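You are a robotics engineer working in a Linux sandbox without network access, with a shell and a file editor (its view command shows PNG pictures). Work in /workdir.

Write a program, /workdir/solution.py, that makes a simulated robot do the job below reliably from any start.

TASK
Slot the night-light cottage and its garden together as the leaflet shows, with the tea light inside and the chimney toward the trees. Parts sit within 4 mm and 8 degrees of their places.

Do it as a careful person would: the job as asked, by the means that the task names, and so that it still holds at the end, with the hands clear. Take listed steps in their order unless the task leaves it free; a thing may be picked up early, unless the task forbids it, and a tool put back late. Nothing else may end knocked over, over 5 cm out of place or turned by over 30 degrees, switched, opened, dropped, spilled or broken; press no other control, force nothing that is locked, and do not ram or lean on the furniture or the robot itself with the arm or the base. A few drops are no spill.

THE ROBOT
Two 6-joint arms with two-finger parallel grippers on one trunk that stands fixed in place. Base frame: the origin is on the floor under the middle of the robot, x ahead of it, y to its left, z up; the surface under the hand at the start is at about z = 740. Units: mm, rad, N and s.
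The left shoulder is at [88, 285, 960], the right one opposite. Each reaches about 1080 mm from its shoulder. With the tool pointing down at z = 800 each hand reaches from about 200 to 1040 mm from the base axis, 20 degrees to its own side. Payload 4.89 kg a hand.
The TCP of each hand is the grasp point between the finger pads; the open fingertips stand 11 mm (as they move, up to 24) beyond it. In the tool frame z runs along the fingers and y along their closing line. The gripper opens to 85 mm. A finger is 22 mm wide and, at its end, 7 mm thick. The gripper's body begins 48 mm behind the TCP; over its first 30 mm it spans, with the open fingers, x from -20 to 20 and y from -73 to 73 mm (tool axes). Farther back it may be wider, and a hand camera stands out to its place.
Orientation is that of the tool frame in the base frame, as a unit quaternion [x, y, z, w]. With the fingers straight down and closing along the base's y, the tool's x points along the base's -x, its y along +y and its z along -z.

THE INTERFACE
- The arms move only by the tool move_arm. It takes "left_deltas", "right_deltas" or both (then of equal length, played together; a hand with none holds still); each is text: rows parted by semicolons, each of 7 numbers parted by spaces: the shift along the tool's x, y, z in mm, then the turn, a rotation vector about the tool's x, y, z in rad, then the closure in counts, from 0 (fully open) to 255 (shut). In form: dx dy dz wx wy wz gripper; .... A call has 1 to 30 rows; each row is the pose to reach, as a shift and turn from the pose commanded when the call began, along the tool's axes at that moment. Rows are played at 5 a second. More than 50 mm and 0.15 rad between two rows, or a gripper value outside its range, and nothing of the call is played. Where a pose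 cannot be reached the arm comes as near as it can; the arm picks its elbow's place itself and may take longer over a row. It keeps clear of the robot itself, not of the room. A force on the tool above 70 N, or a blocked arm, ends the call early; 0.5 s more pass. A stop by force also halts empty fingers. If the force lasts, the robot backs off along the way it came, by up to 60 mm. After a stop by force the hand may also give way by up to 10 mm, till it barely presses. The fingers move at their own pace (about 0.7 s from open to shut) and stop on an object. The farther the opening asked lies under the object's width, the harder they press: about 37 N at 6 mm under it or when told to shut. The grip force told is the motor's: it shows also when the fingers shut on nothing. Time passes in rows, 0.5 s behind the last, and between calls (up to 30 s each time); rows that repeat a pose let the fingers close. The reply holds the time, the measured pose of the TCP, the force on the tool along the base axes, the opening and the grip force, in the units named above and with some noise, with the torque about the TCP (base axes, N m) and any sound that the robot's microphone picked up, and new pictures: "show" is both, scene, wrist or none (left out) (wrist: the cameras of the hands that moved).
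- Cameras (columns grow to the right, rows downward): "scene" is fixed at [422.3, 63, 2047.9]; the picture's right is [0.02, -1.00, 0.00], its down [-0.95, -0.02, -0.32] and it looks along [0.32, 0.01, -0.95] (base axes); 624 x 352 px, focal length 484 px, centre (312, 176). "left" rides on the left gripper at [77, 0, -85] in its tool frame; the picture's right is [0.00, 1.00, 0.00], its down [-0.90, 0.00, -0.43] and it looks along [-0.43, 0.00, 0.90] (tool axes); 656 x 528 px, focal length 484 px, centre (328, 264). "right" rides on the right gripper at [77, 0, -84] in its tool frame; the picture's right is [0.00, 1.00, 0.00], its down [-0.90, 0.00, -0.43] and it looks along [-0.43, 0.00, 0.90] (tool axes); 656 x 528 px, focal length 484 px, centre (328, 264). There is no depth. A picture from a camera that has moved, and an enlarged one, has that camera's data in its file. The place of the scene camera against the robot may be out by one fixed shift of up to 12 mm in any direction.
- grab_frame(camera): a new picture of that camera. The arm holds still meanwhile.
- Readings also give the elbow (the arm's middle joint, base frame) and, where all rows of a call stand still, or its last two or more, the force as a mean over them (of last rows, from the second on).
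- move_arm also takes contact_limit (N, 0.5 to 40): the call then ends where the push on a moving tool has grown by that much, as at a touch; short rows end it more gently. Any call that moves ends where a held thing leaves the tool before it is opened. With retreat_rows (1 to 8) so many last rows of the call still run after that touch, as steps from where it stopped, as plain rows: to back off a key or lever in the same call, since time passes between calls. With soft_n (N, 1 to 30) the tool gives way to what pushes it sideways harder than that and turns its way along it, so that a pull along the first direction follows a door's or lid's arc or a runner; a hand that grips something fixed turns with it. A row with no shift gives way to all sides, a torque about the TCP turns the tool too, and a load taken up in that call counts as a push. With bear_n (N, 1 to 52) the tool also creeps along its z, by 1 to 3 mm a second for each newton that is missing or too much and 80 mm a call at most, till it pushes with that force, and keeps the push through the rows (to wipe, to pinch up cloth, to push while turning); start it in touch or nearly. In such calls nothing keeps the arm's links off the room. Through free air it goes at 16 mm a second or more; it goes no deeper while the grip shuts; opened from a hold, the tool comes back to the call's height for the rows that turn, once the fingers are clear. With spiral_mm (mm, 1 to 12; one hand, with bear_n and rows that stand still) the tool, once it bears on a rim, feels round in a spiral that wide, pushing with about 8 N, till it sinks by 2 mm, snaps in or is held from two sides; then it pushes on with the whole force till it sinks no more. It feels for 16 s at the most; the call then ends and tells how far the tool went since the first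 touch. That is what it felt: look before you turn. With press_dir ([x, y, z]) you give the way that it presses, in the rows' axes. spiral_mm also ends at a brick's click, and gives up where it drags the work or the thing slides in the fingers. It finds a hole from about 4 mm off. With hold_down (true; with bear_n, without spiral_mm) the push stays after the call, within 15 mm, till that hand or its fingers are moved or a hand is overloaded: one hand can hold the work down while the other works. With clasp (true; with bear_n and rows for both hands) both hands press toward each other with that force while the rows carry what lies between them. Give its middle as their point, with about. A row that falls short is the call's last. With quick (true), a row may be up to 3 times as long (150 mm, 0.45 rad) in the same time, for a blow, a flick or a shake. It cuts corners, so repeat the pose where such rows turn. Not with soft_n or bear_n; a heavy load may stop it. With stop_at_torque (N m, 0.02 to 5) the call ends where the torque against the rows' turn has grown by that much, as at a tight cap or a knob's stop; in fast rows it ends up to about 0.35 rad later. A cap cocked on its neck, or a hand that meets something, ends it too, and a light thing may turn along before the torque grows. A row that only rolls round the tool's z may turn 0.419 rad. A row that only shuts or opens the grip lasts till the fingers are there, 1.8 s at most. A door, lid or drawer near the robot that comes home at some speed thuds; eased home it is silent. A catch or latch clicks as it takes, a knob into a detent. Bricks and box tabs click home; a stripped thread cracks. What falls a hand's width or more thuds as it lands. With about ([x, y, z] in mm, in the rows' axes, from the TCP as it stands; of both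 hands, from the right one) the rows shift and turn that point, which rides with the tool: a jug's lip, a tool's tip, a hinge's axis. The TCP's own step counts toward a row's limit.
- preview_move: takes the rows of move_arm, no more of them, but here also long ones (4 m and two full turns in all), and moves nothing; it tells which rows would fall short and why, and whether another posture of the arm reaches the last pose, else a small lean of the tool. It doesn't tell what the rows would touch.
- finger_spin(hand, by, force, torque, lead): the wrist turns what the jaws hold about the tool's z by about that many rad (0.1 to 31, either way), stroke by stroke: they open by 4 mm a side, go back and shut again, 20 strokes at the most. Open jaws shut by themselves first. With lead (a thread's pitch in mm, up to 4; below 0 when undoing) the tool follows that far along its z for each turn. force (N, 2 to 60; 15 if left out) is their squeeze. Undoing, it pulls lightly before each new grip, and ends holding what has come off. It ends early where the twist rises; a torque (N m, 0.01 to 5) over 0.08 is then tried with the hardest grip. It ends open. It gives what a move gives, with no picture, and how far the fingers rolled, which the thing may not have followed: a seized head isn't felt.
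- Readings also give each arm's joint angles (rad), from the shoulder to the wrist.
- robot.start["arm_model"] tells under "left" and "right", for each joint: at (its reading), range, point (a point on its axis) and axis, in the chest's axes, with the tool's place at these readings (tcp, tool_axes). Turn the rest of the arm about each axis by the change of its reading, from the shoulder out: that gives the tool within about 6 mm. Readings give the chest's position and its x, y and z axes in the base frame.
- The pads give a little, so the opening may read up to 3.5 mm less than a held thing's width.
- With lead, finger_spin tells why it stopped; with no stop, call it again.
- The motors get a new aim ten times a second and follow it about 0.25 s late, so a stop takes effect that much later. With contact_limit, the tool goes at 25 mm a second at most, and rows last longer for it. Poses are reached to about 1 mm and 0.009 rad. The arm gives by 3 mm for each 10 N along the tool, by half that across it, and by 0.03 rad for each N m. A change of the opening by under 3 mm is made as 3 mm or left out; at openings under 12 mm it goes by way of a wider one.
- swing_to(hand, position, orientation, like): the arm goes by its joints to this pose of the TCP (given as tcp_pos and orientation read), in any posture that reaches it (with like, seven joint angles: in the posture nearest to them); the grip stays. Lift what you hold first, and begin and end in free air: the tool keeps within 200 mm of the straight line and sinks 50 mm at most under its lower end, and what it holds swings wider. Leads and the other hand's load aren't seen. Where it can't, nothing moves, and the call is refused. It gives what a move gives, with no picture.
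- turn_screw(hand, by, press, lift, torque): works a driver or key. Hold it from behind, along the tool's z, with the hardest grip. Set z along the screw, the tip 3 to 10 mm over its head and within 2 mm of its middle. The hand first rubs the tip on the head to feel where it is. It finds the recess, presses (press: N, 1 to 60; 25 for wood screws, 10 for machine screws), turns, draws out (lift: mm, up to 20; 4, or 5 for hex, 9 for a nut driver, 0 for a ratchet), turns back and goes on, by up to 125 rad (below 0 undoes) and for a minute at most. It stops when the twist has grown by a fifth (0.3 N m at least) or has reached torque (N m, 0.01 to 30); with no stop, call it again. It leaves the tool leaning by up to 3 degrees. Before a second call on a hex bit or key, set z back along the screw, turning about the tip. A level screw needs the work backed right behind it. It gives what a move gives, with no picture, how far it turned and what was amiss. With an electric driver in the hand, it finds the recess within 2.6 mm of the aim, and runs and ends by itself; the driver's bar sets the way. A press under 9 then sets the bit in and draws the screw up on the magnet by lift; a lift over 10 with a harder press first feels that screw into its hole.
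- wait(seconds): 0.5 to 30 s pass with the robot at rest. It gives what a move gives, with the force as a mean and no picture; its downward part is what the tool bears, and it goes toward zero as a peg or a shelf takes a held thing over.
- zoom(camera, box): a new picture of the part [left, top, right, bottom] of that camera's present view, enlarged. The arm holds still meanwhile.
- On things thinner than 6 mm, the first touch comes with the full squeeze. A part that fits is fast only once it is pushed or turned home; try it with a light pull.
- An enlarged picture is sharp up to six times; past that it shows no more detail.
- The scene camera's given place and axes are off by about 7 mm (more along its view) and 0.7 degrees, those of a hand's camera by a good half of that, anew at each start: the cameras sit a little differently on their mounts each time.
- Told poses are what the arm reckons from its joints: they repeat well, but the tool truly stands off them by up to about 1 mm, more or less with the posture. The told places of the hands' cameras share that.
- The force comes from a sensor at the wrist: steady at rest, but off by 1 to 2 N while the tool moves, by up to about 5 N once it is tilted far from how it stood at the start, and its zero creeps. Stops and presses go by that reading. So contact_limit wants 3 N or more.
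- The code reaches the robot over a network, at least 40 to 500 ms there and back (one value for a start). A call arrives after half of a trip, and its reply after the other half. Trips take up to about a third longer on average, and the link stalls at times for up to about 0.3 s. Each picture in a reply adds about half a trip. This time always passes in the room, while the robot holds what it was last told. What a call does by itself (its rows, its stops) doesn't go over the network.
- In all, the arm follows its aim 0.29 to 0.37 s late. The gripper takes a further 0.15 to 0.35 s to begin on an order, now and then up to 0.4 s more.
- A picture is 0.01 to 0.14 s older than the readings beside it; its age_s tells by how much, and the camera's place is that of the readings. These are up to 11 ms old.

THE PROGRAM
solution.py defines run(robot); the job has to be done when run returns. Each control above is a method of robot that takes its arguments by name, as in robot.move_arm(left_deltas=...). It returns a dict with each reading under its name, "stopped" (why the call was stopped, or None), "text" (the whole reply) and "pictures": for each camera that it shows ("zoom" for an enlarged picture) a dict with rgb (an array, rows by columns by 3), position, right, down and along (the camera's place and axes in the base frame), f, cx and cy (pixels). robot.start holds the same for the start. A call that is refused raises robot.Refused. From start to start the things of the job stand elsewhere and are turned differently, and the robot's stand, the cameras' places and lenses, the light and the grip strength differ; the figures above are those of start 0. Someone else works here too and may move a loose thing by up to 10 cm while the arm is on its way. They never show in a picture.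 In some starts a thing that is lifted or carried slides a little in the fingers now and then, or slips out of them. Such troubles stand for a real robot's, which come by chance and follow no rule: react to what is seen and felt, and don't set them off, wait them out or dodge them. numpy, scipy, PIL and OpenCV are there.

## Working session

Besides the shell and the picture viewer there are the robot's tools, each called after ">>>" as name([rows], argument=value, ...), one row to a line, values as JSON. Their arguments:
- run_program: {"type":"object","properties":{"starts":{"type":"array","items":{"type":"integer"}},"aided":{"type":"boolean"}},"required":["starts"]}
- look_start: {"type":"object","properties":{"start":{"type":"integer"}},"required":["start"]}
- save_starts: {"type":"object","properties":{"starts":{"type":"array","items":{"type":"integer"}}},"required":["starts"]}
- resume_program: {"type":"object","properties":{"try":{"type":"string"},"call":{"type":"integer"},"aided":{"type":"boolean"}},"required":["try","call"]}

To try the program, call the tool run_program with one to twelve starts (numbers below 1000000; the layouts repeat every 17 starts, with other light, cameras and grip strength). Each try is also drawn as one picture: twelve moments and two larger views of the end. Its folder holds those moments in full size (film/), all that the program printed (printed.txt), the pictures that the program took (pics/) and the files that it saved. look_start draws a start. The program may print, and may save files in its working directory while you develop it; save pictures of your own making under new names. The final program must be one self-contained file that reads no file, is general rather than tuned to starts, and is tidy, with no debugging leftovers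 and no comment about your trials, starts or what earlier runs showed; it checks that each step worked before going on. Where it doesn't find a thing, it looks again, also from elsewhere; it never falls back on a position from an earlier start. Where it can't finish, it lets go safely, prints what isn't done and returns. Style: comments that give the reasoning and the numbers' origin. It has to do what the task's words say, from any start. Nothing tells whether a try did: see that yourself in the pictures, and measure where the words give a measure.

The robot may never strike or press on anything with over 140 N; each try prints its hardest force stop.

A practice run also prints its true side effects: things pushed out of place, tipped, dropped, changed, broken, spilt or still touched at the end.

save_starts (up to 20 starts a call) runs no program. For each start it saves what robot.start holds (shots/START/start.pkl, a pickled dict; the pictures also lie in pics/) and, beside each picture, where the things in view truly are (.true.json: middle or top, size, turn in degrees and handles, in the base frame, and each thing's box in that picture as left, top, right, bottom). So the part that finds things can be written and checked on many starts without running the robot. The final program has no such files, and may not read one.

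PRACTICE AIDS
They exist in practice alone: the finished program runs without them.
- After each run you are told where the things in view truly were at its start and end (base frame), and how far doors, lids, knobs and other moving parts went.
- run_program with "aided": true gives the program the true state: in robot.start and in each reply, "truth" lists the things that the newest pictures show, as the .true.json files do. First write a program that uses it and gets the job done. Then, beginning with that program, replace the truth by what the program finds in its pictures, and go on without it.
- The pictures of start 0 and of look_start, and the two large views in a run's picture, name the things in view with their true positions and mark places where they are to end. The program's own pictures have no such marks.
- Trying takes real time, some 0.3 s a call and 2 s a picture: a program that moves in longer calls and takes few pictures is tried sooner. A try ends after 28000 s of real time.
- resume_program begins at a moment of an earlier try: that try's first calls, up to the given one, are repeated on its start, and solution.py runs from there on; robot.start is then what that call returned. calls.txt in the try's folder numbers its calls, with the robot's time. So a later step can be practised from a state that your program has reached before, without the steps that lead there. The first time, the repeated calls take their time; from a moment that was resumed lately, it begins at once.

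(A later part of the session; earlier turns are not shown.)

```bash
cd /workdir && cat dev/src/j_job.py
```

```text
# ---------------------------------------------------------------- the job

class Job(Hands):
    """Fills the places one by one, as the leaflet shows."""

    def __init__(self, robot):
        super().__init__(robot)
        self.places, self.filled = leaflet_steps(), {}
        self.balks = collections.Counter()       # for each part, the failed attempts at it since it was last picked up

    def supports(self, place):
        return [need for need in place.needs if need in self.filled and need.kind != 'tea light']

    def target(self, place):
        """Where the place is now: on the base, and as the parts that take it lean in their slots."""
        nominal = self.scene.base.T @ place.T
        offsets = [untwist(inv(nominal) @ self.filled[need].T @ inv(need.T) @ place.T) for need in self.supports(place)]
        return nominal @ twist(np.mean(offsets or [np.zeros(6)], axis=0))

    def seat(self, part, place):
        """Counts the part as in its place if it is well inside the 4 mm and 8 degrees that are asked for."""
        nominal = self.scene.base.T @ place.T
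        T = min((part.T @ same for same in alike(part.kind)), key=lambda T: gap(T, nominal)[1])
        if part.kind == 'toadstool' and angle(T[:3, 2], Z) < 15:
            # Its tilt hardly shows; but with the cap (27 mm up) in its place, the stalk can only be in the hole.
            T = pose(apply(T, 27 * Z), nominal[:3, :3]) @ shift(z=-27)
        degrees = angle(T[:3, 2], nominal[:3, 2]) if part.kind in ROUND else gap(T, nominal)[1]
        if norm(apply(T, part.shape.middle) - apply(nominal, part.shape.middle)) > 3.2 or degrees > 6.5:
            return False
        part.T, part.state, part.on, self.filled[place] = T, 'slotted', self.scene.base, part
        return True

    def spare_parts(self, kind):
        """The parts not yet fitted: first any that has gone astray, unless it keeps balking, then the nearest."""
        parts = [thing for thing in self.scene.things if thing.kind == kind and thing not in self.filled.values()]
        return sorted(parts, key=lambda part: (self.balks[part] // 8, part.state != 'lost', part.state == 'slotted', part.middle[0]))

    def bring_base(self, urgent=()):
        """Draws the base to where the hand on each part's side reaches that part's place. Urgent places outweigh the rest."""
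        places = [place for place in self.places if place not in self.filled and place.kind not in ROUND] + 8 * list(urgent)
        goals = [(HANDS[int(self.spare_parts(place.kind)[0].middle[1] < 0)],
                  apply(self.target(place), SHAPES[place.kind].high * Z) + APPROACH * Z) for place in places]
        return self.draw_near(self.scene.base, goals)

    def bring_rack(self, part):
        rack = part.on
        return rack is not None and rack.kind in RACKS and self.draw_near(rack, [
            (HANDS[int(rack.middle[1] < 0)], apply(rider.T, rider.shape.high * Z) + APPROACH * Z)
            for rider in self.scene.known() if rider.on is rack])

    def stopovers(self, planner, place):
        """The upright poses on the table from which a block can be taken with a grip that fits it in, the easiest first."""
        if planner.part.kind in TOPS:    # a plate may fall over there
            return []
        puts, rated = planner.ranked(planner.puts(self.target(place), place.depth), most=12), []
        for T in self.table_poses(planner.part, np.eye(3)):
            costs = [put + take[0] for put, hand, grip, _ in puts for take in planner.ranked(planner.takes([hand], T, [grip]))]
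            rated += [(min(costs), T)] if costs else []
        return [T for _, T in sorted(rated, key=lambda entry: entry[0])]

    def passing(self, planner, takes, place):
        """The plan for handing a part over from one of the takes, or None."""
        plan = planner.handovers(takes, planner.ranked(planner.puts(self.target(place), place.depth), most=80))
        return plan if plan[0] < np.inf else None

    def free_up(self, part):
        """Gets a part that can't be gripped into the clear: slides it out under a light press, or takes its neighbour away."""
        tree, (good, others) = cKDTree(part.cloud), self.ways_out(part) if part.state != 'slotted' else ([], [])
        gaps = {other: tree.query(other.cloud)[0].min() for other in self.scene.known(part, *self.filled.values())
                if other.kind not in FIXTURES}
        remedies = [functools.partial(self.drag, part, good, 10)]
        remedies += [functools.partial(self.set_aside, other) for other in sorted(gaps, key=gaps.get) if gaps[other] < 30]
        remedies += [functools.partial(self.drag, part, others, 10)]
        if self.balks[part] > 4:         # the likeliest remedy has had its chance
            self.rng.shuffle(remedies)
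        return any(remedy() for remedy in remedies)

    def clear_base(self, *but):
        """Takes stray parts off the base, before more are fitted round them. One that won't come off is left for later."""
        for thing in self.scene.known(*but, *self.filled.values()):
            while thing.on is self.scene.base and self.balks[thing] < 5:
                self.balks[thing] += 1
                if not self.set_aside(thing):
                    self.free_up(thing)

    def fetch(self, place):
        """Picks up a part for the place, if can be with the grip that fits it in."""
        part = self.spare_parts(place.kind)[0]
        self.clear_base(part)
        self.balks[part] += 1
        balks = self.balks[part]
        for drags_left in (2, 1, 0):
            views, planner = self.review(part), self.planner(part)
            if self.seat(part, place):
                return
            takes, puts = planner.takes(), planner.puts(self.target(place), place.depth)
            plan, urgent = planner.ranked(takes, puts, most=balks ** 2), [] if planner.ranked(puts) else [place]
            if plan and plan[0][0] < 130 or not (drags_left and balks < 4 and (self.bring_rack(part) or self.bring_base(urgent))):
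                break
        # Otherwise it needs a new grip on the way: a block is stood on the table for that, a plate handed over.
        if not plan:
            plan = planner.ranked(takes, planner.stands(self.stopovers(planner, place)), most=balks ** 2)
        if not plan:
            takes = planner.ranked(takes, most=80)
            passing = self.passing(planner, takes, place)
            plan = [passing[1]] if passing else takes[:balks ** 2]
        # A part is only pushed about after a second look, or after several grips have failed.
        if balks > 1 and (not plan or balks % 4 == 0) and self.free_up(part):
            return
        if not plan:
            raise Trouble('the %s could not be gripped where it was' % part.kind)
        self.take(part, plan[-1], views)         # each new attempt takes a grip from farther down the list
        self.balks[part] = 0

    def can_put(self, hand, place):
        """Whether the hand can fit its load in as it holds it; if so, the load's frame is turned to match the place's."""
        (part, grip), target = self.loads[hand], self.target(place)
        planner = self.planner(part)
        plan = planner.ranked(planner.puts(target, place.depth, [hand], [grip]))
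        if plan:
            same = inv(target) @ plan[0][3]
            part.T, self.loads[hand] = part.T @ inv(same), (part, Grip(same @ grip.G, grip.width))
        return bool(plan)

    def grip_anew(self, hand, place):
        part, grip = self.loads[hand]
        planner = self.planner(part)
        stopovers = self.stopovers(planner, place)
        passing = not planner.ranked(planner.stands(stopovers, [hand], [grip])) and self.passing(planner, [(0, hand, grip)], place)
        if passing:
            self.hand_over(hand, passing)
        else:
            self.set_down(hand, wishes=stopovers)

    def over(self, hand, place, height):
        """The tool's pose that holds the load so high over its place."""
        return self.target(place) @ shift(z=height) @ self.loads[hand][1].G

    def bring(self, hand, place):
        """Carries the load over its place, and has the other hand watch it there from the side."""
        (part, grip), scene, other = self.loads[hand], self.scene, OTHER[hand]
        hover, seat = self.over(hand, place, place.depth + HOVER), self.over(hand, place, 0)
        points = np.vstack([apply(T @ inv(grip.G), part.shape.cloud) for T in (hover, seat)])
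        # It stays over all that stands on the base until the base has been seen again.
        top = max(thing.cloud[:, 2].max() for thing in scene.group(scene.base))
        self.travel(hand, hover, stay_at=seat[2, 3] - points[:, 2].min() + top + 10)
        middle = points.mean(0)
        hiding = np.vstack([thing.cloud for thing in scene.group(scene.base)] + [self.hand_cloud(hand, hover)])
        own = (hover @ CAMERA)[:3, 3] - middle
        self.aim([other], middle, lambda away: exposure(points, hiding, away) * min(angle(away, own) / 60, 1),
                 [self.tool(hand), hover, seat, seat @ shift(z=-APPROACH)])
        views, start = [self.view(hand), self.view(other)], scene.base.T
        scene.refresh(views)
        if not scene.confirm(scene.base, views):
            self.hunt(scene.base)
        if max(gap(start, scene.base.T)) > 6:
            raise Trouble('the base has been moved')
        self.gauge(hand, views)
        self.travel(hand, self.over(hand, place, place.depth + HOVER))

    def both_views(self, hand, part):
        return [self.view(hand), self.view(OTHER[hand], part.middle - 10 * Z, part.shape.radius + 40)]

    def line_up(self, hand, place):
        """Measures the hovering load against its place, and corrects until little is left."""
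        # The roof hides the gables, so for it their poses as they were fitted have to do.
        against = [self.scene.base] + [self.filled[need] for need in self.supports(place) if place.kind != 'roof']
        for _ in range(3):
            self.gauge(hand, self.both_views(hand, self.loads[hand][0]), against)
            T = self.over(hand, place, place.depth + HOVER)
            if max(gap(self.tool(hand), T)) < 2.5:
                return
            pads, rest = self.planner(self.loads[hand][0]).room.gripper(self.over(hand, place, 0), self.loads[hand][1].width)
            if min(pads, rest) < -0.5 or self.arms[hand].spare(T) < -2:
                raise Trouble('it can not be fitted in as it is held')
            self.steer(hand, T)

    def lower(self, hand, place):
        """Lowers the load into its place, by feel where it catches. True if it went home."""
        part = self.loads[hand][0]

        def offset():
            return apply(inv(self.target(place)), part.T[:3, 3])
        for clear in (7, 4, 2):
            self.steer(hand, self.over(hand, place, place.depth + clear))
        self.follow(hand, [self.over(hand, place, -3)], pace=4, contact_limit=TOUCH)
        if offset()[2] > 2:
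            # The slots leave 0.2 mm a side, less than the arm's steps, so a part often lands on the rim.
            down = list(-self.target(place)[:3, 2] @ self.aims[hand][:3, :3])
            self.play(hand, [self.aims[hand]] * 5, bear_n=10, press_dir=down, spiral_mm=4)
            # Sliding back in the fingers feels just like sinking in, so the cameras have the last word.
            with contextlib.suppress(Trouble):
                self.gauge(hand, self.both_views(hand, part), [self.scene.base])
        return offset()[2] < 2 and norm(offset()[:2]) < 3.5

    def fit_in(self, hand, place):
        part = self.loads[hand][0]
        self.bring(hand, place)
        for _ in range(3):
            self.line_up(hand, place)
            if self.lower(hand, place):
                break
            self.follow(hand, [moved(self.aims[hand], (self.over(hand, place, place.depth + HOVER) - self.aims[hand])[2, 3] * Z)], pace=6)
        else:
            raise Trouble('it does not go in')
        self.release(hand, 'slotted')
        part.on = self.scene.base
        if not (self.scene.confirm(part, self.both_views(hand, part)) and self.seat(part, place)):
            part.state = 'leaning'
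            raise Trouble('it is not seen to sit in its place')

    def fill(self, place):
        """Works at one place, from whatever state a mishap has left, until it is filled or twelve attempts have failed."""
        mishaps = with_this_grip = 0
        for _ in range(40):
            if place in self.filled or mishaps == 12:
                return
            try:
                hand = next(iter(self.loads), None)
                if hand is None:
                    with_this_grip = 0
                    self.fetch(place)
                elif self.loads[hand][0].kind != place.kind or with_this_grip % 4 == 3:
                    self.set_down(hand)
                elif self.can_put(hand, place):
                    self.fit_in(hand, place)
                else:
                    self.grip_anew(hand, place)
            except Trouble as trouble:
                mishaps, with_this_grip = mishaps + 1, with_this_grip + 1
                print('%s: %s' % (place.name, trouble))

    def inspect(self):
        """Looks at the work from four sides. A place whose part is plainly not in it counts as empty again."""
        scene, group = self.scene, self.scene.group(self.scene.base)
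        views = self.look(np.vstack([thing.cloud for thing in group]), 4, 170, group)
        scene.refresh(views)
        for place, part in list(self.filled.items()):
            share, length = fit(views, scene.known(), [part, scene.base], [scene.freedom(part)], (4, 2, 1))[0]
            # A part that shows little is under the roof, which could not sit right without it.
            if length > 6 * part.shape.radius and (share < 0.4 or not self.seat(part, place)):
                print('%s: it no longer sits in its place' % place.name)
                del self.filled[place]
                part.state = 'leaning'

    def work(self):
        self.get_bearings()
        self.front = np.vstack(self.scene.clouds(self.scene.leaflet))[:, 0].min()
        with contextlib.suppress(Trouble):
            self.bring_base()            # while it is bare, there is room to press on it
        for _ in range(3):
            for place in self.places:
                if all(need in self.filled for need in place.needs):
                    self.fill(place)
            self.put_down_loads()
            with contextlib.suppress(Trouble):
                self.put_back_boards()
            self.inspect()
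            if len(self.filled) == len(self.places):
                break

    def put_down_loads(self):
        for hand in list(self.loads):
            with contextlib.suppress(Trouble):
                self.set_down(hand)
            if hand in self.loads:       # with no way to a free spot, it is lowered on to what is under it
                with contextlib.suppress(Trouble):
                    low = self.loads[hand][0].cloud[:, 2].min()
                    self.follow(hand, [moved(self.aims[hand], (TABLE - 2 - low) * Z)], pace=5, contact_limit=3.5)
                    self.release(hand, 'leaning')


def run(robot):
    job = Job(robot)
    try:
        job.work()
    except (Trouble, robot.Refused) as trouble:
        print('Stopped: %s' % trouble)
    with contextlib.suppress(Trouble, robot.Refused):
        job.put_down_loads()
        for hand in HANDS:
            job.park(hand)
    undone = [place.name for place in job.places if place not in job.filled]
    print('Not done: ' + ', '.join(undone) if undone else 'Done: all parts were seen in their places.')
```

>>> run_program(starts=[200,201,202,203,204,205,206,207,208,209,210,211], aided=false)

```text
start 200: the program ran to its end; ended at 1526 s after 551 calls; force stops 0; side effects: none; picture: runs/026_start200/film.png
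truly, at the start (base frame, mm): cottage garden base middle [760.0, 78.0, 748.0], turned -82.0 degrees; battery tea light middle [792.0, -105.0, 772.0], turned -51.0 degrees; cottage door wall middle [862.0, 330.0, 778.0], turned -104.0 degrees; cottage window wall middle [901.0, 321.0, 778.0], turned -104.0 degrees; pink cottage gable middle [940.0, 311.0, 786.0], turned -104.0 degrees; pink cottage gable middle [979.0, 301.0, 786.0], turned -104.0 degrees; red cottage roof middle [725.0, 321.0, 771.0], turned 5.0 degrees; grey chimney middle [816.0, -292.0, 762.0], turned 61.0 degrees; green tree stem middle [943.0, -141.0, 781.0], turned -88.0 degrees; green tree crown middle [946.0, -225.0, 789.0], turned -88.0 degrees; teal tree stem middle [906.0, -226.0, 772.0], turned -88.0 degrees; teal tree crown middle [903.0, -142.0, 779.0], turned -88.0 degrees; white picket fence middle [823.0, -141.0, 762.0], turned -88.0 degrees; white picket fence middle [826.0, -231.0, 762.0], turned -88.0 degrees; white picket fence middle [865.0, -185.0, 762.0], turned -88.0 degrees; red toadstool middle [931.0, -16.0, 757.0], turned -77.0 degrees
truly, at the end (base frame, mm): cottage garden base middle [760.0, 78.0, 748.0], turned -81.0 degrees; battery tea light middle [780.0, 127.0, 768.0], turned -32.0 degrees; cottage door wall middle [752.0, 122.0, 779.0], turned 99.0 degrees; pink cottage gable middle [772.0, 170.0, 797.0], turned -171.0 degrees; pink cottage gable middle [786.0, 83.0, 797.0], turned -171.0 degrees; red cottage roof middle [779.0, 127.0, 831.0], turned -81.0 degrees; grey chimney middle [783.0, 101.0, 861.0], turned 99.0 degrees; green tree stem middle [809.0, 12.0, 782.0], turned -81.0 degrees; green tree crown middle [810.0, 12.0, 801.0], turned -170.0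 degrees; teal tree stem middle [753.0, 0.0, 773.0], turned -81.0 degrees; teal tree crown middle [753.0, 0.0, 791.0], turned -171.0 degrees; white picket fence middle [684.0, 153.0, 763.0], turned -81.0 degrees; white picket fence middle [697.0, 72.0, 763.0], turned -82.0 degrees; white picket fence middle [709.0, -6.0, 763.0], turned -81.0 degrees; red toadstool middle [731.0, 47.0, 762.0], turned -88.0 degrees; red toadstool middle [709.0, 174.0, 762.0], turned 94.0 degrees
green stem: the green stem slipped out of the fingers
fence 1: the fence slipped out of the fingers
Done: all parts were seen in their places.

start 201: the program ran to its end; ended at 1639 s after 573 calls; force stops 0; side effects: none; picture: runs/026_start201/film.png
truly, at the start (base frame, mm): cottage garden base middle [842.0, 24.0, 748.0], turned -101.0 degrees; battery tea light middle [888.0, 66.0, 773.0], turned -52.0 degrees; cottage door wall middle [839.0, 251.0, 778.0], turned -87.0 degrees; cottage window wall middle [879.0, 253.0, 778.0], turned -87.0 degrees; pink cottage gable middle [919.0, 255.0, 786.0], turned -87.0 degrees; pink cottage gable middle [959.0, 257.0, 786.0], turned -87.0 degrees; red cottage roof middle [703.0, 335.0, 771.0], turned 57.0 degrees; grey chimney middle [983.0, -89.0, 762.0], turned -5.0 degrees; green tree stem middle [948.0, -209.0, 781.0], turned -76.0 degrees; green tree crown middle [969.0, -291.0, 789.0], turned -76.0 degrees; teal tree stem middle [930.0, -300.0, 772.0], turned -76.0 degrees; teal tree crown middle [909.0, -219.0, 779.0], turned -76.0 degrees; white picket fence middle [831.0, -236.0, 762.0], turned -76.0 degrees; white picket fence middle [853.0, -323.0, 762.0], turned -76.0 degrees; white picket fence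 middle [881.0, -269.0, 762.0], turned -76.0 degrees; red toadstool middle [706.0, 5.0, 757.0], turned 49.0 degrees
truly, at the end (base frame, mm): cottage garden base middle [812.0, 3.0, 748.0], turned -96.0 degrees; cottage door wall middle [815.0, 48.0, 779.0], turned -97.0 degrees; cottage window wall middle [871.0, 42.0, 779.0], turned -97.0 degrees; pink cottage gable middle [848.0, 89.0, 797.0], turned -7.0 degrees; pink cottage gable middle [838.0, 2.0, 797.0], turned -7.0 degrees; red cottage roof middle [843.0, 45.0, 831.0], turned -97.0 degrees; grey chimney middle [840.0, 19.0, 861.0], turned 83.0 degrees; green tree stem middle [842.0, -74.0, 782.0], turned 84.0 degrees; green tree crown middle [841.0, -74.0, 801.0], turned -7.0 degrees; teal tree stem middle [784.0, -70.0, 773.0], turned 84.0 degrees; teal tree crown middle [784.0, -70.0, 791.0], turned -6.0 degrees; white picket fence middle [759.0, 96.0, 763.0], turned 83.0 degrees; white picket fence middle [749.0, 14.0, 763.0], turned 84.0 degrees; white picket fence middle [740.0, -65.0, 763.0], turned 84.0 degrees; red toadstool middle [776.0, -19.0, 762.0], turned 67.0 degrees; red toadstool middle [788.0, 109.0, 762.0], turned 14.0 degrees
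tea light: it can not be fitted in as it is held
Done: all parts were seen in their places.

start 202: the program ran to its end; ended at 1357 s after 545 calls; force stops 0; side effects: none; picture: runs/026_start202/film.png
truly, at the start (base frame, mm): cottage garden base middle [878.0, 9.0, 748.0], turned 78.0 degrees; battery tea light middle [670.0, -188.0, 763.0], turned 15.0 degrees; cottage door wall middle [825.0, 264.0, 778.0], turned -72.0 degrees; cottage window wall middle [863.0, 276.0, 778.0], turned -72.0 degrees; pink cottage gable middle [901.0, 288.0, 786.0], turned -72.0 degrees; pink cottage gable middle [939.0, 300.0, 786.0], turned -72.0 degrees; red cottage roof middle [691.0, 173.0, 771.0], turned -97.0 degrees; grey chimney middle [663.0, 29.0, 762.0], turned -175.0 degrees; green tree stem middle [954.0, -189.0, 781.0], turned -92.0 degrees; green tree crown middle [951.0, -273.0, 789.0], turned -92.0 degrees; teal tree stem middle [911.0, -271.0, 772.0], turned -92.0 degrees; teal tree crown middle [914.0, -188.0, 779.0], turned -92.0 degrees; white picket fence middle [834.0, -182.0, 762.0], turned -92.0 degrees; white picket fence middle [831.0, -272.0, 762.0], turned -92.0 degrees; white picket fence middle [872.0, -228.0, 762.0], turned -92.0 degrees; red toadstool middle [702.0, 25.0, 757.0], turned 176.0 degrees
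truly, at the end (base frame, mm): cottage garden base middle [815.0, 9.0, 748.0], turned 84.0 degrees; cottage door wall middle [812.0, -36.0, 779.0], turned -96.0 degrees; cottage window wall middle [757.0, -30.0, 779.0], turned -96.0 degrees; pink cottage gable middle [780.0, -77.0, 797.0], turned -6.0 degrees; pink cottage gable middle [789.0, 11.0, 797.0], turned -6.0 degrees; red cottage roof middle [785.0, -33.0, 831.0], turned 84.0 degrees; grey chimney middle [787.0, -6.0, 861.0], turned 84.0 degrees; green tree stem middle [785.0, 86.0, 782.0], turned -97.0 degrees; green tree crown middle [785.0, 87.0, 801.0], turned 173.0 degrees; teal tree stem middle [843.0, 82.0, 773.0], turned -96.0 degrees; teal tree crown middle [843.0, 83.0, 791.0], turned 176.0 degrees; white picket fence middle [878.0, -2.0, 763.0], turned -96.0 degrees; white picket fence middle [870.0, -84.0, 763.0], turned -96.0 degrees; white picket fence middle [887.0, 77.0, 763.0], turned -96.0 degrees; red toadstool middle [852.0, 31.0, 762.0], turned 51.0 degrees; red toadstool middle [840.0, -97.0, 762.0], turned 130.0 degrees
tea light: the tea light is no longer where it was
Done: all parts were seen in their places.

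start 203: the program ran to its end; ended at 1291 s after 527 calls; force stops 0; side effects: none; picture: runs/026_start203/film.png
truly, at the start (base frame, mm): cottage garden base middle [821.0, -13.0, 748.0], turned 19.0 degrees; battery tea light middle [921.0, 56.0, 773.0], turned 41.0 degrees; cottage door wall middle [829.0, 227.0, 778.0], turned -82.0 degrees; cottage window wall middle [869.0, 232.0, 778.0], turned -82.0 degrees; pink cottage gable middle [909.0, 237.0, 786.0], turned -82.0 degrees; pink cottage gable middle [948.0, 243.0, 786.0], turned -82.0 degrees; red cottage roof middle [702.0, 243.0, 771.0], turned 67.0 degrees; grey chimney middle [983.0, -403.0, 762.0], turned 23.0 degrees; green tree stem middle [972.0, -247.0, 781.0], turned -90.0 degrees; green tree crown middle [972.0, -331.0, 789.0], turned -90.0 degrees; teal tree stem middle [932.0, -331.0, 772.0], turned -90.0 degrees; teal tree crown middle [932.0, -247.0, 779.0], turned -90.0 degrees; white picket fence middle [852.0, -244.0, 762.0], turned -90.0 degrees; white picket fence middle [852.0, -334.0, 762.0], turned -90.0 degrees; white picket fence middle [892.0, -289.0, 762.0], turned -90.0 degrees; red toadstool middle [648.0, -103.0, 757.0], turned -85.0 degrees
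truly, at the end (base frame, mm): cottage garden base middle [781.0, -42.0, 748.0], turned 17.0 degrees; cottage door wall middle [739.0, -57.0, 779.0], turned 17.0 degrees; cottage window wall middle [723.0, -4.0, 779.0], turned 17.0 degrees; pink cottage gable middle [689.0, -44.0, 797.0], turned -73.0 degrees; pink cottage gable middle [773.0, -18.0, 797.0], turned -73.0 degrees; red cottage roof middle [730.0, -31.0, 831.0], turned 17.0 degrees; grey chimney middle [755.0, -23.0, 861.0], turned 17.0 degrees; green tree stem middle [840.0, 16.0, 782.0], turned -163.0 degrees; green tree crown middle [840.0, 15.0, 801.0], turned 107.0 degrees; teal tree stem middle [859.0, -39.0, 773.0], turned 18.0 degrees; teal tree crown middle [859.0, -38.0, 791.0], turned 108.0 degrees; white picket fence middle [718.0, -129.0, 763.0], turned -163.0 degrees; white picket fence middle [796.0, -105.0, 763.0], turned 17.0 degrees; white picket fence middle [873.0, -81.0, 763.0], turned 18.0 degrees; red toadstool middle [816.0, -67.0, 762.0], turned 52.0 degrees; red toadstool middle [694.0, -107.0, 762.0], turned -111.0 degrees
Done: all parts were seen in their places.

start 204: the program ran to its end; ended at 1353 s after 526 calls; force stops 0; side effects: none; picture: runs/026_start204/film.png
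truly, at the start (base frame, mm): cottage garden base middle [836.0, 76.0, 748.0], turned -83.0 degrees; battery tea light middle [821.0, 83.0, 773.0], turned 87.0 degrees; cottage door wall middle [832.0, 329.0, 778.0], turned -103.0 degrees; cottage window wall middle [872.0, 320.0, 778.0], turned -103.0 degrees; pink cottage gable middle [911.0, 311.0, 786.0], turned -103.0 degrees; pink cottage gable middle [950.0, 303.0, 786.0], turned -103.0 degrees; red cottage roof middle [716.0, 389.0, 771.0], turned 94.0 degrees; grey chimney middle [989.0, -160.0, 762.0], turned 20.0 degrees; green tree stem middle [935.0, -153.0, 781.0], turned -89.0 degrees; green tree crown middle [937.0, -237.0, 789.0], turned -89.0 degrees; teal tree stem middle [897.0, -238.0, 772.0], turned -89.0 degrees; teal tree crown middle [895.0, -154.0, 779.0], turned -89.0 degrees; white picket fence middle [815.0, -153.0, 762.0], turned -89.0 degrees; white picket fence middle [817.0, -243.0, 762.0], turned -89.0 degrees; white picket fence middle [856.0, -197.0, 762.0], turned -89.0 degrees; red toadstool middle [745.0, -86.0, 757.0], turned -124.0 degrees
truly, at the end (base frame, mm): cottage garden base middle [758.0, 66.0, 748.0], turned -83.0 degrees; cottage door wall middle [751.0, 110.0, 779.0], turned 97.0 degrees; cottage window wall middle [807.0, 117.0, 779.0], turned 97.0 degrees; pink cottage gable middle [774.0, 157.0, 797.0], turned -173.0 degrees; pink cottage gable middle [785.0, 70.0, 797.0], turned -174.0 degrees; red cottage roof middle [780.0, 113.0, 831.0], turned -83.0 degrees; grey chimney middle [783.0, 88.0, 861.0], turned 97.0 degrees; green tree stem middle [805.0, -4.0, 782.0], turned -83.0 degrees; green tree crown middle [805.0, -4.0, 801.0], turned -173.0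 degrees; teal tree stem middle [747.0, -13.0, 773.0], turned -83.0 degrees; teal tree crown middle [747.0, -13.0, 791.0], turned -174.0 degrees; white picket fence middle [685.0, 143.0, 763.0], turned -83.0 degrees; white picket fence middle [694.0, 62.0, 763.0], turned -83.0 degrees; white picket fence middle [704.0, -17.0, 763.0], turned -83.0 degrees; red toadstool middle [728.0, 36.0, 762.0], turned -74.0 degrees; red toadstool middle [711.0, 162.0, 762.0], turned 125.0 degrees
Done: all parts were seen in their places.

start 205: the program ran to its end; ended at 1318 s after 541 calls; force stops 0; side effects: none; picture: runs/026_start205/film.png
truly, at the start (base frame, mm): cottage garden base middle [820.0, 68.0, 748.0], turned 141.0 degrees; battery tea light middle [817.0, -313.0, 757.0], turned 160.0 degrees; cottage door wall middle [865.0, 318.0, 778.0], turned -97.0 degrees; cottage window wall middle [904.0, 314.0, 778.0], turned -97.0 degrees; pink cottage gable middle [944.0, 309.0, 786.0], turned -97.0 degrees; pink cottage gable middle [984.0, 304.0, 786.0], turned -97.0 degrees; red cottage roof middle [713.0, 334.0, 771.0], turned -128.0 degrees; grey chimney middle [625.0, 28.0, 762.0], turned -130.0 degrees; green tree stem middle [971.0, -129.0, 781.0], turned -90.0 degrees; green tree crown middle [971.0, -213.0, 789.0], turned -90.0 degrees; teal tree stem middle [931.0, -213.0, 772.0], turned -90.0 degrees; teal tree crown middle [931.0, -129.0, 779.0], turned -90.0 degrees; white picket fence middle [851.0, -126.0, 762.0], turned -90.0 degrees; white picket fence middle [851.0, -216.0, 762.0], turned -90.0 degrees; white picket fence middle [891.0, -171.0, 762.0], turned -90.0 degrees; red toadstool middle [761.0, -330.0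, 757.0], turned 84.0 degrees
truly, at the end (base frame, mm): cottage garden base middle [767.0, 69.0, 748.0], turned 144.0 degrees; cottage door wall middle [804.0, 44.0, 779.0], turned 145.0 degrees; cottage window wall middle [772.0, -1.0, 779.0], turned 145.0 degrees; pink cottage gable middle [824.0, -4.0, 797.0], turned -126.0 degrees; pink cottage gable middle [752.0, 47.0, 797.0], turned -126.0 degrees; red cottage roof middle [788.0, 21.0, 831.0], turned 145.0 degrees; grey chimney middle [766.0, 36.0, 861.0], turned 145.0 degrees; green tree stem middle [684.0, 81.0, 782.0], turned 145.0 degrees; green tree crown middle [684.0, 81.0, 801.0], turned -125.0 degrees; teal tree stem middle [717.0, 129.0, 773.0], turned 144.0 degrees; teal tree crown middle [717.0, 130.0, 791.0], turned -126.0 degrees; white picket fence middle [874.0, 71.0, 763.0], turned -36.0 degrees; white picket fence middle [807.0, 119.0, 763.0], turned 144.0 degrees; white picket fence middle [742.0, 165.0, 763.0], turned 144.0 degrees; red toadstool middle [765.0, 111.0, 762.0], turned 14.0 degrees; red toadstool middle [871.0, 39.0, 762.0], turned 141.0 degrees
Done: all parts were seen in their places.

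start 206: the program ran to its end; ended at 1527 s after 608 calls; force stops 0; side effects: none; picture: runs/026_start206/film.png
truly, at the start (base frame, mm): cottage garden base middle [845.0, 10.0, 748.0], turned -90.0 degrees; battery tea light middle [889.0, -81.0, 773.0], turned 142.0 degrees; cottage door wall middle [844.0, 250.0, 778.0], turned -90.0 degrees; cottage window wall middle [884.0, 250.0, 778.0], turned -90.0 degrees; pink cottage gable middle [924.0, 249.0, 786.0], turned -90.0 degrees; pink cottage gable middle [964.0, 249.0, 786.0], turned -90.0 degrees; red cottage roof middle [709.0, 224.0, 771.0], turned -70.0 degrees; grey chimney middle [967.0, -106.0, 762.0], turned -155.0 degrees; green tree stem middle [978.0, -251.0, 781.0], turned -103.0 degrees; green tree crown middle [959.0, -332.0, 789.0], turned -103.0 degrees; teal tree stem middle [920.0, -323.0, 772.0], turned -103.0 degrees; teal tree crown middle [939.0, -242.0, 779.0], turned -103.0 degrees; white picket fence middle [862.0, -220.0, 762.0], turned -103.0 degrees; white picket fence middle [842.0, -308.0, 762.0], turned -103.0 degrees; white picket fence middle [891.0, -273.0, 762.0], turned -103.0 degrees; red toadstool middle [717.0, -3.0, 757.0], turned -29.0 degrees
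truly, at the end (base frame, mm): cottage garden base middle [827.0, 11.0, 748.0], turned -90.0 degrees; battery tea light middle [853.0, 56.0, 768.0], turned 151.0 degrees; cottage door wall middle [825.0, 56.0, 779.0], turned -90.0 degrees; cottage window wall middle [881.0, 56.0, 779.0], turned -90.0 degrees; pink cottage gable middle [853.0, 100.0, 797.0], turned -1.0 degrees; pink cottage gable middle [853.0, 12.0, 797.0], turned 180.0 degrees; red cottage roof middle [853.0, 56.0, 831.0], turned -90.0 degrees; grey chimney middle [853.0, 31.0, 861.0], turned -90.0 degrees; green tree stem middle [864.0, -63.0, 782.0], turned -90.0 degrees; green tree crown middle [864.0, -63.0, 801.0], turned 180.0 degrees; teal tree stem middle [806.0, -65.0, 773.0], turned -90.0 degrees; teal tree crown middle [806.0, -65.0, 791.0], turned -180.0 degrees; white picket fence middle [762.0, 15.0, 763.0], turned -90.0 degrees; white picket fence middle [763.0, 97.0, 763.0], turned -91.0 degrees; white picket fence middle [762.0, -65.0, 763.0], turned -90.0 degrees; red toadstool middle [793.0, -15.0, 762.0], turned 0.0 degrees
inner gable: the gable slipped out of the fingers
inner gable: the gable could not be gripped where it was
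Done: all parts were seen in their places.

start 207: the program ran to its end; ended at 1838 s after 617 calls; force stops 0; side effects: none; picture: runs/026_start207/film.png
truly, at the start (base frame, mm): cottage garden base middle [894.0, -37.0, 748.0], turned -101.0 degrees; battery tea light middle [647.0, -331.0, 757.0], turned 90.0 degrees; cottage door wall middle [856.0, 227.0, 778.0], turned -85.0 degrees; cottage window wall middle [896.0, 231.0, 778.0], turned -85.0 degrees; pink cottage gable middle [936.0, 235.0, 786.0], turned -85.0 degrees; pink cottage gable middle [975.0, 238.0, 786.0], turned -85.0 degrees; red cottage roof middle [694.0, 157.0, 771.0], turned 51.0 degrees; grey chimney middle [1026.0, -240.0, 749.0], turned -69.0 degrees; green tree stem middle [962.0, -243.0, 781.0], turned -90.0 degrees; green tree crown middle [963.0, -327.0, 789.0], turned -90.0 degrees; teal tree stem middle [923.0, -328.0, 772.0], turned -90.0 degrees; teal tree crown middle [922.0, -244.0, 779.0], turned -90.0 degrees; white picket fence middle [842.0, -241.0, 762.0], turned -90.0 degrees; white picket fence middle [843.0, -331.0, 762.0], turned -90.0 degrees; white picket fence middle [883.0, -286.0, 762.0], turned -90.0 degrees; red toadstool middle [713.0, -21.0, 757.0], turned 15.0 degrees
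truly, at the end (base frame, mm): cottage garden base middle [800.0, -7.0, 748.0], turned -109.0 degrees; battery tea light middle [839.0, 27.0, 768.0], turned 98.0 degrees; cottage door wall middle [813.0, 36.0, 779.0], turned 71.0 degrees; cottage window wall middle [866.0, 18.0, 779.0], turned 71.0 degrees; pink cottage gable middle [853.0, 69.0, 797.0], turned -19.0 degrees; pink cottage gable middle [825.0, -14.0, 797.0], turned -19.0 degrees; red cottage roof middle [839.0, 27.0, 831.0], turned -109.0 degrees; grey chimney middle [830.0, 2.0, 861.0], turned -109.0 degrees; green tree stem middle [812.0, -90.0, 782.0], turned 71.0 degrees; green tree crown middle [812.0, -89.0, 801.0], turned -18.0 degrees; teal tree stem middle [756.0, -73.0, 773.0], turned -109.0 degrees; teal tree crown middle [756.0, -73.0, 791.0], turned 161.0 degrees; white picket fence middle [767.0, 95.0, 763.0], turned -110.0 degrees; white picket fence middle [740.0, 18.0, 763.0], turned 72.0 degrees; white picket fence middle [715.0, -58.0, 763.0], turned 71.0 degrees; red toadstool middle [799.0, 101.0, 762.0], turned 13.0 degrees
Done: all parts were seen in their places.

start 208: the program ran to its end; ended at 1375 s after 558 calls; force stops 0; side effects: none; picture: runs/026_start208/film.png
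truly, at the start (base frame, mm): cottage garden base middle [806.0, 32.0, 748.0], turned -166.0 degrees; battery tea light middle [775.0, 88.0, 773.0], turned -155.0 degrees; cottage door wall middle [853.0, 276.0, 778.0], turned -84.0 degrees; cottage window wall middle [892.0, 281.0, 778.0], turned -84.0 degrees; pink cottage gable middle [932.0, 285.0, 786.0], turned -84.0 degrees; pink cottage gable middle [972.0, 289.0, 786.0], turned -84.0 degrees; red cottage roof middle [725.0, 280.0, 771.0], turned -13.0 degrees; grey chimney middle [803.0, -270.0, 762.0], turned -122.0 degrees; green tree stem middle [984.0, -181.0, 781.0], turned -89.0 degrees; green tree crown middle [985.0, -265.0, 789.0], turned -89.0 degrees; teal tree stem middle [945.0, -266.0, 772.0], turned -89.0 degrees; teal tree crown middle [944.0, -182.0, 779.0], turned -89.0 degrees; white picket fence middle [864.0, -180.0, 762.0], turned -89.0 degrees; white picket fence middle [865.0, -270.0, 762.0], turned -89.0 degrees; white picket fence middle [904.0, -224.0, 762.0], turned -89.0 degrees; red toadstool middle [729.0, -355.0, 757.0], turned 100.0 degrees
truly, at the end (base frame, mm): cottage garden base middle [798.0, 40.0, 748.0], turned -166.0 degrees; battery tea light middle [848.0, 26.0, 768.0], turned -165.0 degrees; cottage door wall middle [841.0, 53.0, 779.0], turned 14.0 degrees; cottage window wall middle [855.0, -1.0, 779.0], turned 14.0 degrees; pink cottage gable middle [891.0, 37.0, 797.0], turned -76.0 degrees; pink cottage gable middle [806.0, 15.0, 797.0], turned -76.0 degrees; red cottage roof middle [848.0, 26.0, 831.0], turned -165.0 degrees; grey chimney middle [823.0, 20.0, 861.0], turned -166.0 degrees; green tree stem middle [735.0, -14.0, 782.0], turned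 -166.0 degrees; green tree crown middle [735.0, -15.0, 801.0], turned 104.0 degrees; teal tree stem middle [719.0, 42.0, 773.0], turned -166.0 degrees; teal tree crown middle [718.0, 41.0, 791.0], turned -76.0 degrees; white picket fence middle [865.0, 123.0, 763.0], turned -167.0 degrees; white picket fence middle [786.0, 104.0, 763.0], turned 14.0 degrees; white picket fence middle [708.0, 84.0, 763.0], turned -166.0 degrees; red toadstool middle [764.0, 67.0, 762.0], turned 88.0 degrees
teal stem: the teal stem slipped out of the fingers
Done: all parts were seen in their places.

start 209: the program ran to its end; ended at 1225 s after 494 calls; force stops 0; side effects: none; picture: runs/026_start209/film.png
truly, at the start (base frame, mm): cottage garden base middle [730.0, -45.0, 748.0], turned -92.0 degrees; battery tea light middle [946.0, 1.0, 757.0], turned 115.0 degrees; cottage door wall middle [823.0, 217.0, 778.0], turned -98.0 degrees; cottage window wall middle [862.0, 212.0, 778.0], turned -98.0 degrees; pink cottage gable middle [902.0, 206.0, 786.0], turned -98.0 degrees; pink cottage gable middle [942.0, 201.0, 786.0], turned -98.0 degrees; red cottage roof middle [700.0, 155.0, 771.0], turned -9.0 degrees; grey chimney middle [944.0, -51.0, 762.0], turned -150.0 degrees; green tree stem middle [938.0, -270.0, 781.0], turned -91.0 degrees; green tree crown middle [936.0, -354.0, 789.0], turned -91.0 degrees; teal tree stem middle [896.0, -354.0, 772.0], turned -91.0 degrees; teal tree crown middle [898.0, -270.0, 779.0], turned -91.0 degrees; white picket fence middle [818.0, -265.0, 762.0], turned -91.0 degrees; white picket fence middle [816.0, -355.0, 762.0], turned -91.0 degrees; white picket fence middle [857.0, -311.0, 762.0],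 turned -91.0 degrees; red toadstool middle [885.0, -23.0, 757.0], turned -136.0 degrees
truly, at the end (base frame, mm): cottage garden base middle [731.0, -44.0, 748.0], turned -92.0 degrees; cottage door wall middle [731.0, 1.0, 779.0], turned 88.0 degrees; cottage window wall middle [787.0, -2.0, 779.0], turned 88.0 degrees; pink cottage gable middle [761.0, 44.0, 797.0], turned 178.0 degrees; pink cottage gable middle [757.0, -44.0, 797.0], turned 178.0 degrees; red cottage roof middle [759.0, 0.0, 831.0], turned -92.0 degrees; grey chimney middle [758.0, -26.0, 861.0], turned -93.0 degrees; green tree stem middle [766.0, -119.0, 782.0], turned -92.0 degrees; green tree crown middle [766.0, -119.0, 801.0], turned -3.0 degrees; teal tree stem middle [708.0, -119.0, 773.0], turned -92.0 degrees; teal tree crown middle [708.0, -118.0, 791.0], turned 178.0 degrees; white picket fence middle [667.0, -37.0, 763.0], turned -92.0 degrees; white picket fence middle [670.0, 44.0, 763.0], turned 88.0 degrees; white picket fence middle [664.0, -117.0, 763.0], turned 87.0 degrees; red toadstool middle [699.0, 59.0, 762.0], turned -104.0 degrees; red toadstool middle [695.0, -69.0, 762.0], turned 70.0 degrees
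Done: all parts were seen in their places.

start 210: the program ran to its end; ended at 1241 s after 528 calls; force stops 0; side effects: none; picture: runs/026_start210/film.png
truly, at the start (base frame, mm): cottage garden base middle [870.0, 8.0, 748.0], turned -81.0 degrees; battery tea light middle [903.0, -38.0, 773.0], turned -172.0 degrees; cottage door wall middle [857.0, 247.0, 778.0], turned -83.0 degrees; cottage window wall middle [897.0, 252.0, 778.0], turned -83.0 degrees; pink cottage gable middle [937.0, 257.0, 786.0], turned -83.0 degrees; pink cottage gable middle [976.0, 261.0, 786.0], turned -83.0 degrees; red cottage roof middle [704.0, 296.0, 771.0], turned 31.0 degrees; grey chimney middle [696.0, -384.0, 750.0], turned -12.0 degrees; green tree stem middle [978.0, -239.0, 781.0], turned -102.0 degrees; green tree crown middle [961.0, -322.0, 789.0], turned -102.0 degrees; teal tree stem middle [922.0, -314.0, 772.0], turned -102.0 degrees; teal tree crown middle [938.0, -231.0, 779.0], turned -102.0 degrees; white picket fence middle [861.0, -212.0, 762.0], turned -102.0 degrees; white picket fence middle [843.0, -300.0, 762.0], turned -102.0 degrees; white picket fence middle [891.0, -264.0, 762.0], turned -102.0 degrees; red toadstool middle [739.0, 157.0, 757.0], turned -106.0 degrees
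truly, at the end (base frame, mm): cottage garden base middle [811.0, -22.0, 748.0], turned -79.0 degrees; cottage door wall middle [800.0, 22.0, 779.0], turned -79.0 degrees; cottage window wall middle [855.0, 32.0, 779.0], turned -79.0 degrees; pink cottage gable middle [836.0, -16.0, 797.0], turned 10.0 degrees; red cottage roof middle [828.0, 27.0, 831.0], turned -79.0 degrees; grey chimney middle [832.0, 1.0, 861.0], turned 101.0 degrees; green tree stem middle [862.0, -87.0, 782.0], turned -79.0 degrees; green tree crown middle [861.0, -87.0, 801.0], turned -169.0 degrees; teal tree stem middle [805.0, -100.0, 773.0], turned -79.0 degrees; teal tree crown middle [806.0, -101.0, 791.0], turned -169.0 degrees; white picket fence middle [747.0, -30.0, 763.0], turned -79.0 degrees; white picket fence middle [731.0, 51.0, 763.0], turned -79.0 degrees; white picket fence middle [762.0, -109.0, 763.0], turned -79.0 degrees; red toadstool middle [782.0, -54.0, 762.0], turned -46.0 degrees; red toadstool middle [756.0, 72.0, 762.0], turned 103.0 degrees; small parts block middle [698.0, -251.0, 747.0], turned -80.0 degrees
Done: all parts were seen in their places.

start 211: the program ran to its end; ended at 1396 s after 554 calls; force stops 0; side effects: none; picture: runs/026_start211/film.png
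truly, at the start (base frame, mm): cottage garden base middle [914.0, -12.0, 748.0], turned -88.0 degrees; battery tea light middle [850.0, 127.0, 757.0], turned -146.0 degrees; cottage door wall middle [829.0, 269.0, 778.0], turned -93.0 degrees; cottage window wall middle [869.0, 267.0, 778.0], turned -93.0 degrees; pink cottage gable middle [909.0, 265.0, 786.0], turned -93.0 degrees; pink cottage gable middle [949.0, 263.0, 786.0], turned -93.0 degrees; red cottage roof middle [703.0, 273.0, 771.0], turned -118.0 degrees; grey chimney middle [635.0, -71.0, 762.0], turned 49.0 degrees; green tree stem middle [945.0, -243.0, 781.0], turned -94.0 degrees; green tree crown middle [939.0, -327.0, 789.0], turned -94.0 degrees; teal tree stem middle [899.0, -324.0, 772.0], turned -94.0 degrees; teal tree crown middle [905.0, -240.0, 779.0], turned -94.0 degrees; white picket fence middle [826.0, -231.0, 762.0], turned -94.0 degrees; white picket fence middle [819.0, -321.0, 762.0], turned -94.0 degrees; white picket fence middle [862.0, -279.0, 762.0], turned -94.0 degrees; red toadstool middle [673.0, 58.0, 757.0], turned -9.0 degrees
truly, at the end (base frame, mm): cottage garden base middle [806.0, -7.0, 748.0], turned -80.0 degrees; cottage door wall middle [796.0, 36.0, 779.0], turned 100.0 degrees; cottage window wall middle [851.0, 46.0, 779.0], turned 100.0 degrees; pink cottage gable middle [816.0, 85.0, 797.0], turned -171.0 degrees; pink cottage gable middle [831.0, -2.0, 797.0], turned -170.0 degrees; red cottage roof middle [823.0, 41.0, 831.0], turned -81.0 degrees; grey chimney middle [827.0, 16.0, 861.0], turned 100.0 degrees; green tree stem middle [856.0, -74.0, 782.0], turned -80.0 degrees; green tree crown middle [855.0, -74.0, 801.0], turned -170.0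 degrees; teal tree stem middle [799.0, -86.0, 773.0], turned 100.0 degrees; teal tree crown middle [799.0, -86.0, 791.0], turned -171.0 degrees; white picket fence middle [742.0, -14.0, 763.0], turned -81.0 degrees; white picket fence middle [728.0, 67.0, 763.0], turned -81.0 degrees; white picket fence middle [755.0, -93.0, 763.0], turned -80.0 degrees; red toadstool middle [777.0, -39.0, 762.0], turned 24.0 degrees; red toadstool middle [753.0, 88.0, 762.0], turned 49.0 degrees
teal stem: the teal stem slipped out of the fingers
Done: all parts were seen in their places.
```

```bash
cd /workdir && md5sum solution.py dev/solution_final_a.py && ls runs/026_start200 && ls runs/026_start200/film | head -20 && cat runs/026_start200/printed.txt && ls dev
```

```text
2288da4572a56a472626f0480c5a455d  solution.py
2288da4572a56a472626f0480c5a455d  dev/solution_final_a.py
calls.txt
film
film.png
pics
printed.txt
solution.py
00_0s.png
01_44s.png
02_83s.png
03_176s.png
04_253s.png
05_355s.png
06_491s.png
07_681s.png
08_889s.png
09_1120s.png
10_1318s.png
11_1526s.png
green stem: the green stem slipped out of the fingers
fence 1: the fence slipped out of the fingers
Done: all parts were seen in their places.
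a.png
b.png
bench_base.pkl
bench_find.py
bench_over.pkl
build.sh
c.png
cal0.pkl
cal1.pkl
colours.npy
dv.py
e1.py
e2.py
ed.py
fix5.pkl
found_17.pkl
found_18.pkl
found_19.pkl
found_21.pkl
found_22.pkl
found_23.pkl
found_24.pkl
found_25.pkl
found_52.pkl
found_53.pkl
found_54.pkl
found_55.pkl
found_57.pkl
found_58.pkl
found_59.pkl
found_60.pkl
found_61.pkl
found_63.pkl
found_66.pkl
found_67.pkl
found_t3.pkl
lib0.py
m0.png
m1.png
m2.png
mk
mm.py
mock.py
mont.py
o1.txt
o2.txt
p_door.png
p_fence.png
p_gable.png
p_gcrown.png
p_roof.png
p_tcrown.png
p_toad.png
p_tstem.png
reach.py
rect.py
rs.py
solution_final_a.py
src
src_016
src_018
src_021
src_022
t1.py
t10.py
t11.py
t12.py
t13.py
t14.py
t15.py
t16.py
t17.py
t2.py
t20.py
t21.py
t22.py
t23.py
t24.py
t25.py
t26.py
t27.py
t28.py
t29.py
t3.py
t4.py
t5.py
t6.py
t7.py
t8.py
t9.py
t_blk.py
t_l.py
t_l2.py
t_w.py
t_w2.py
t_w3.py
v_base.py
world1.pkl
x_collect.py
x_drop.py
x_log.py
x_prev.py
x_wall.py
```

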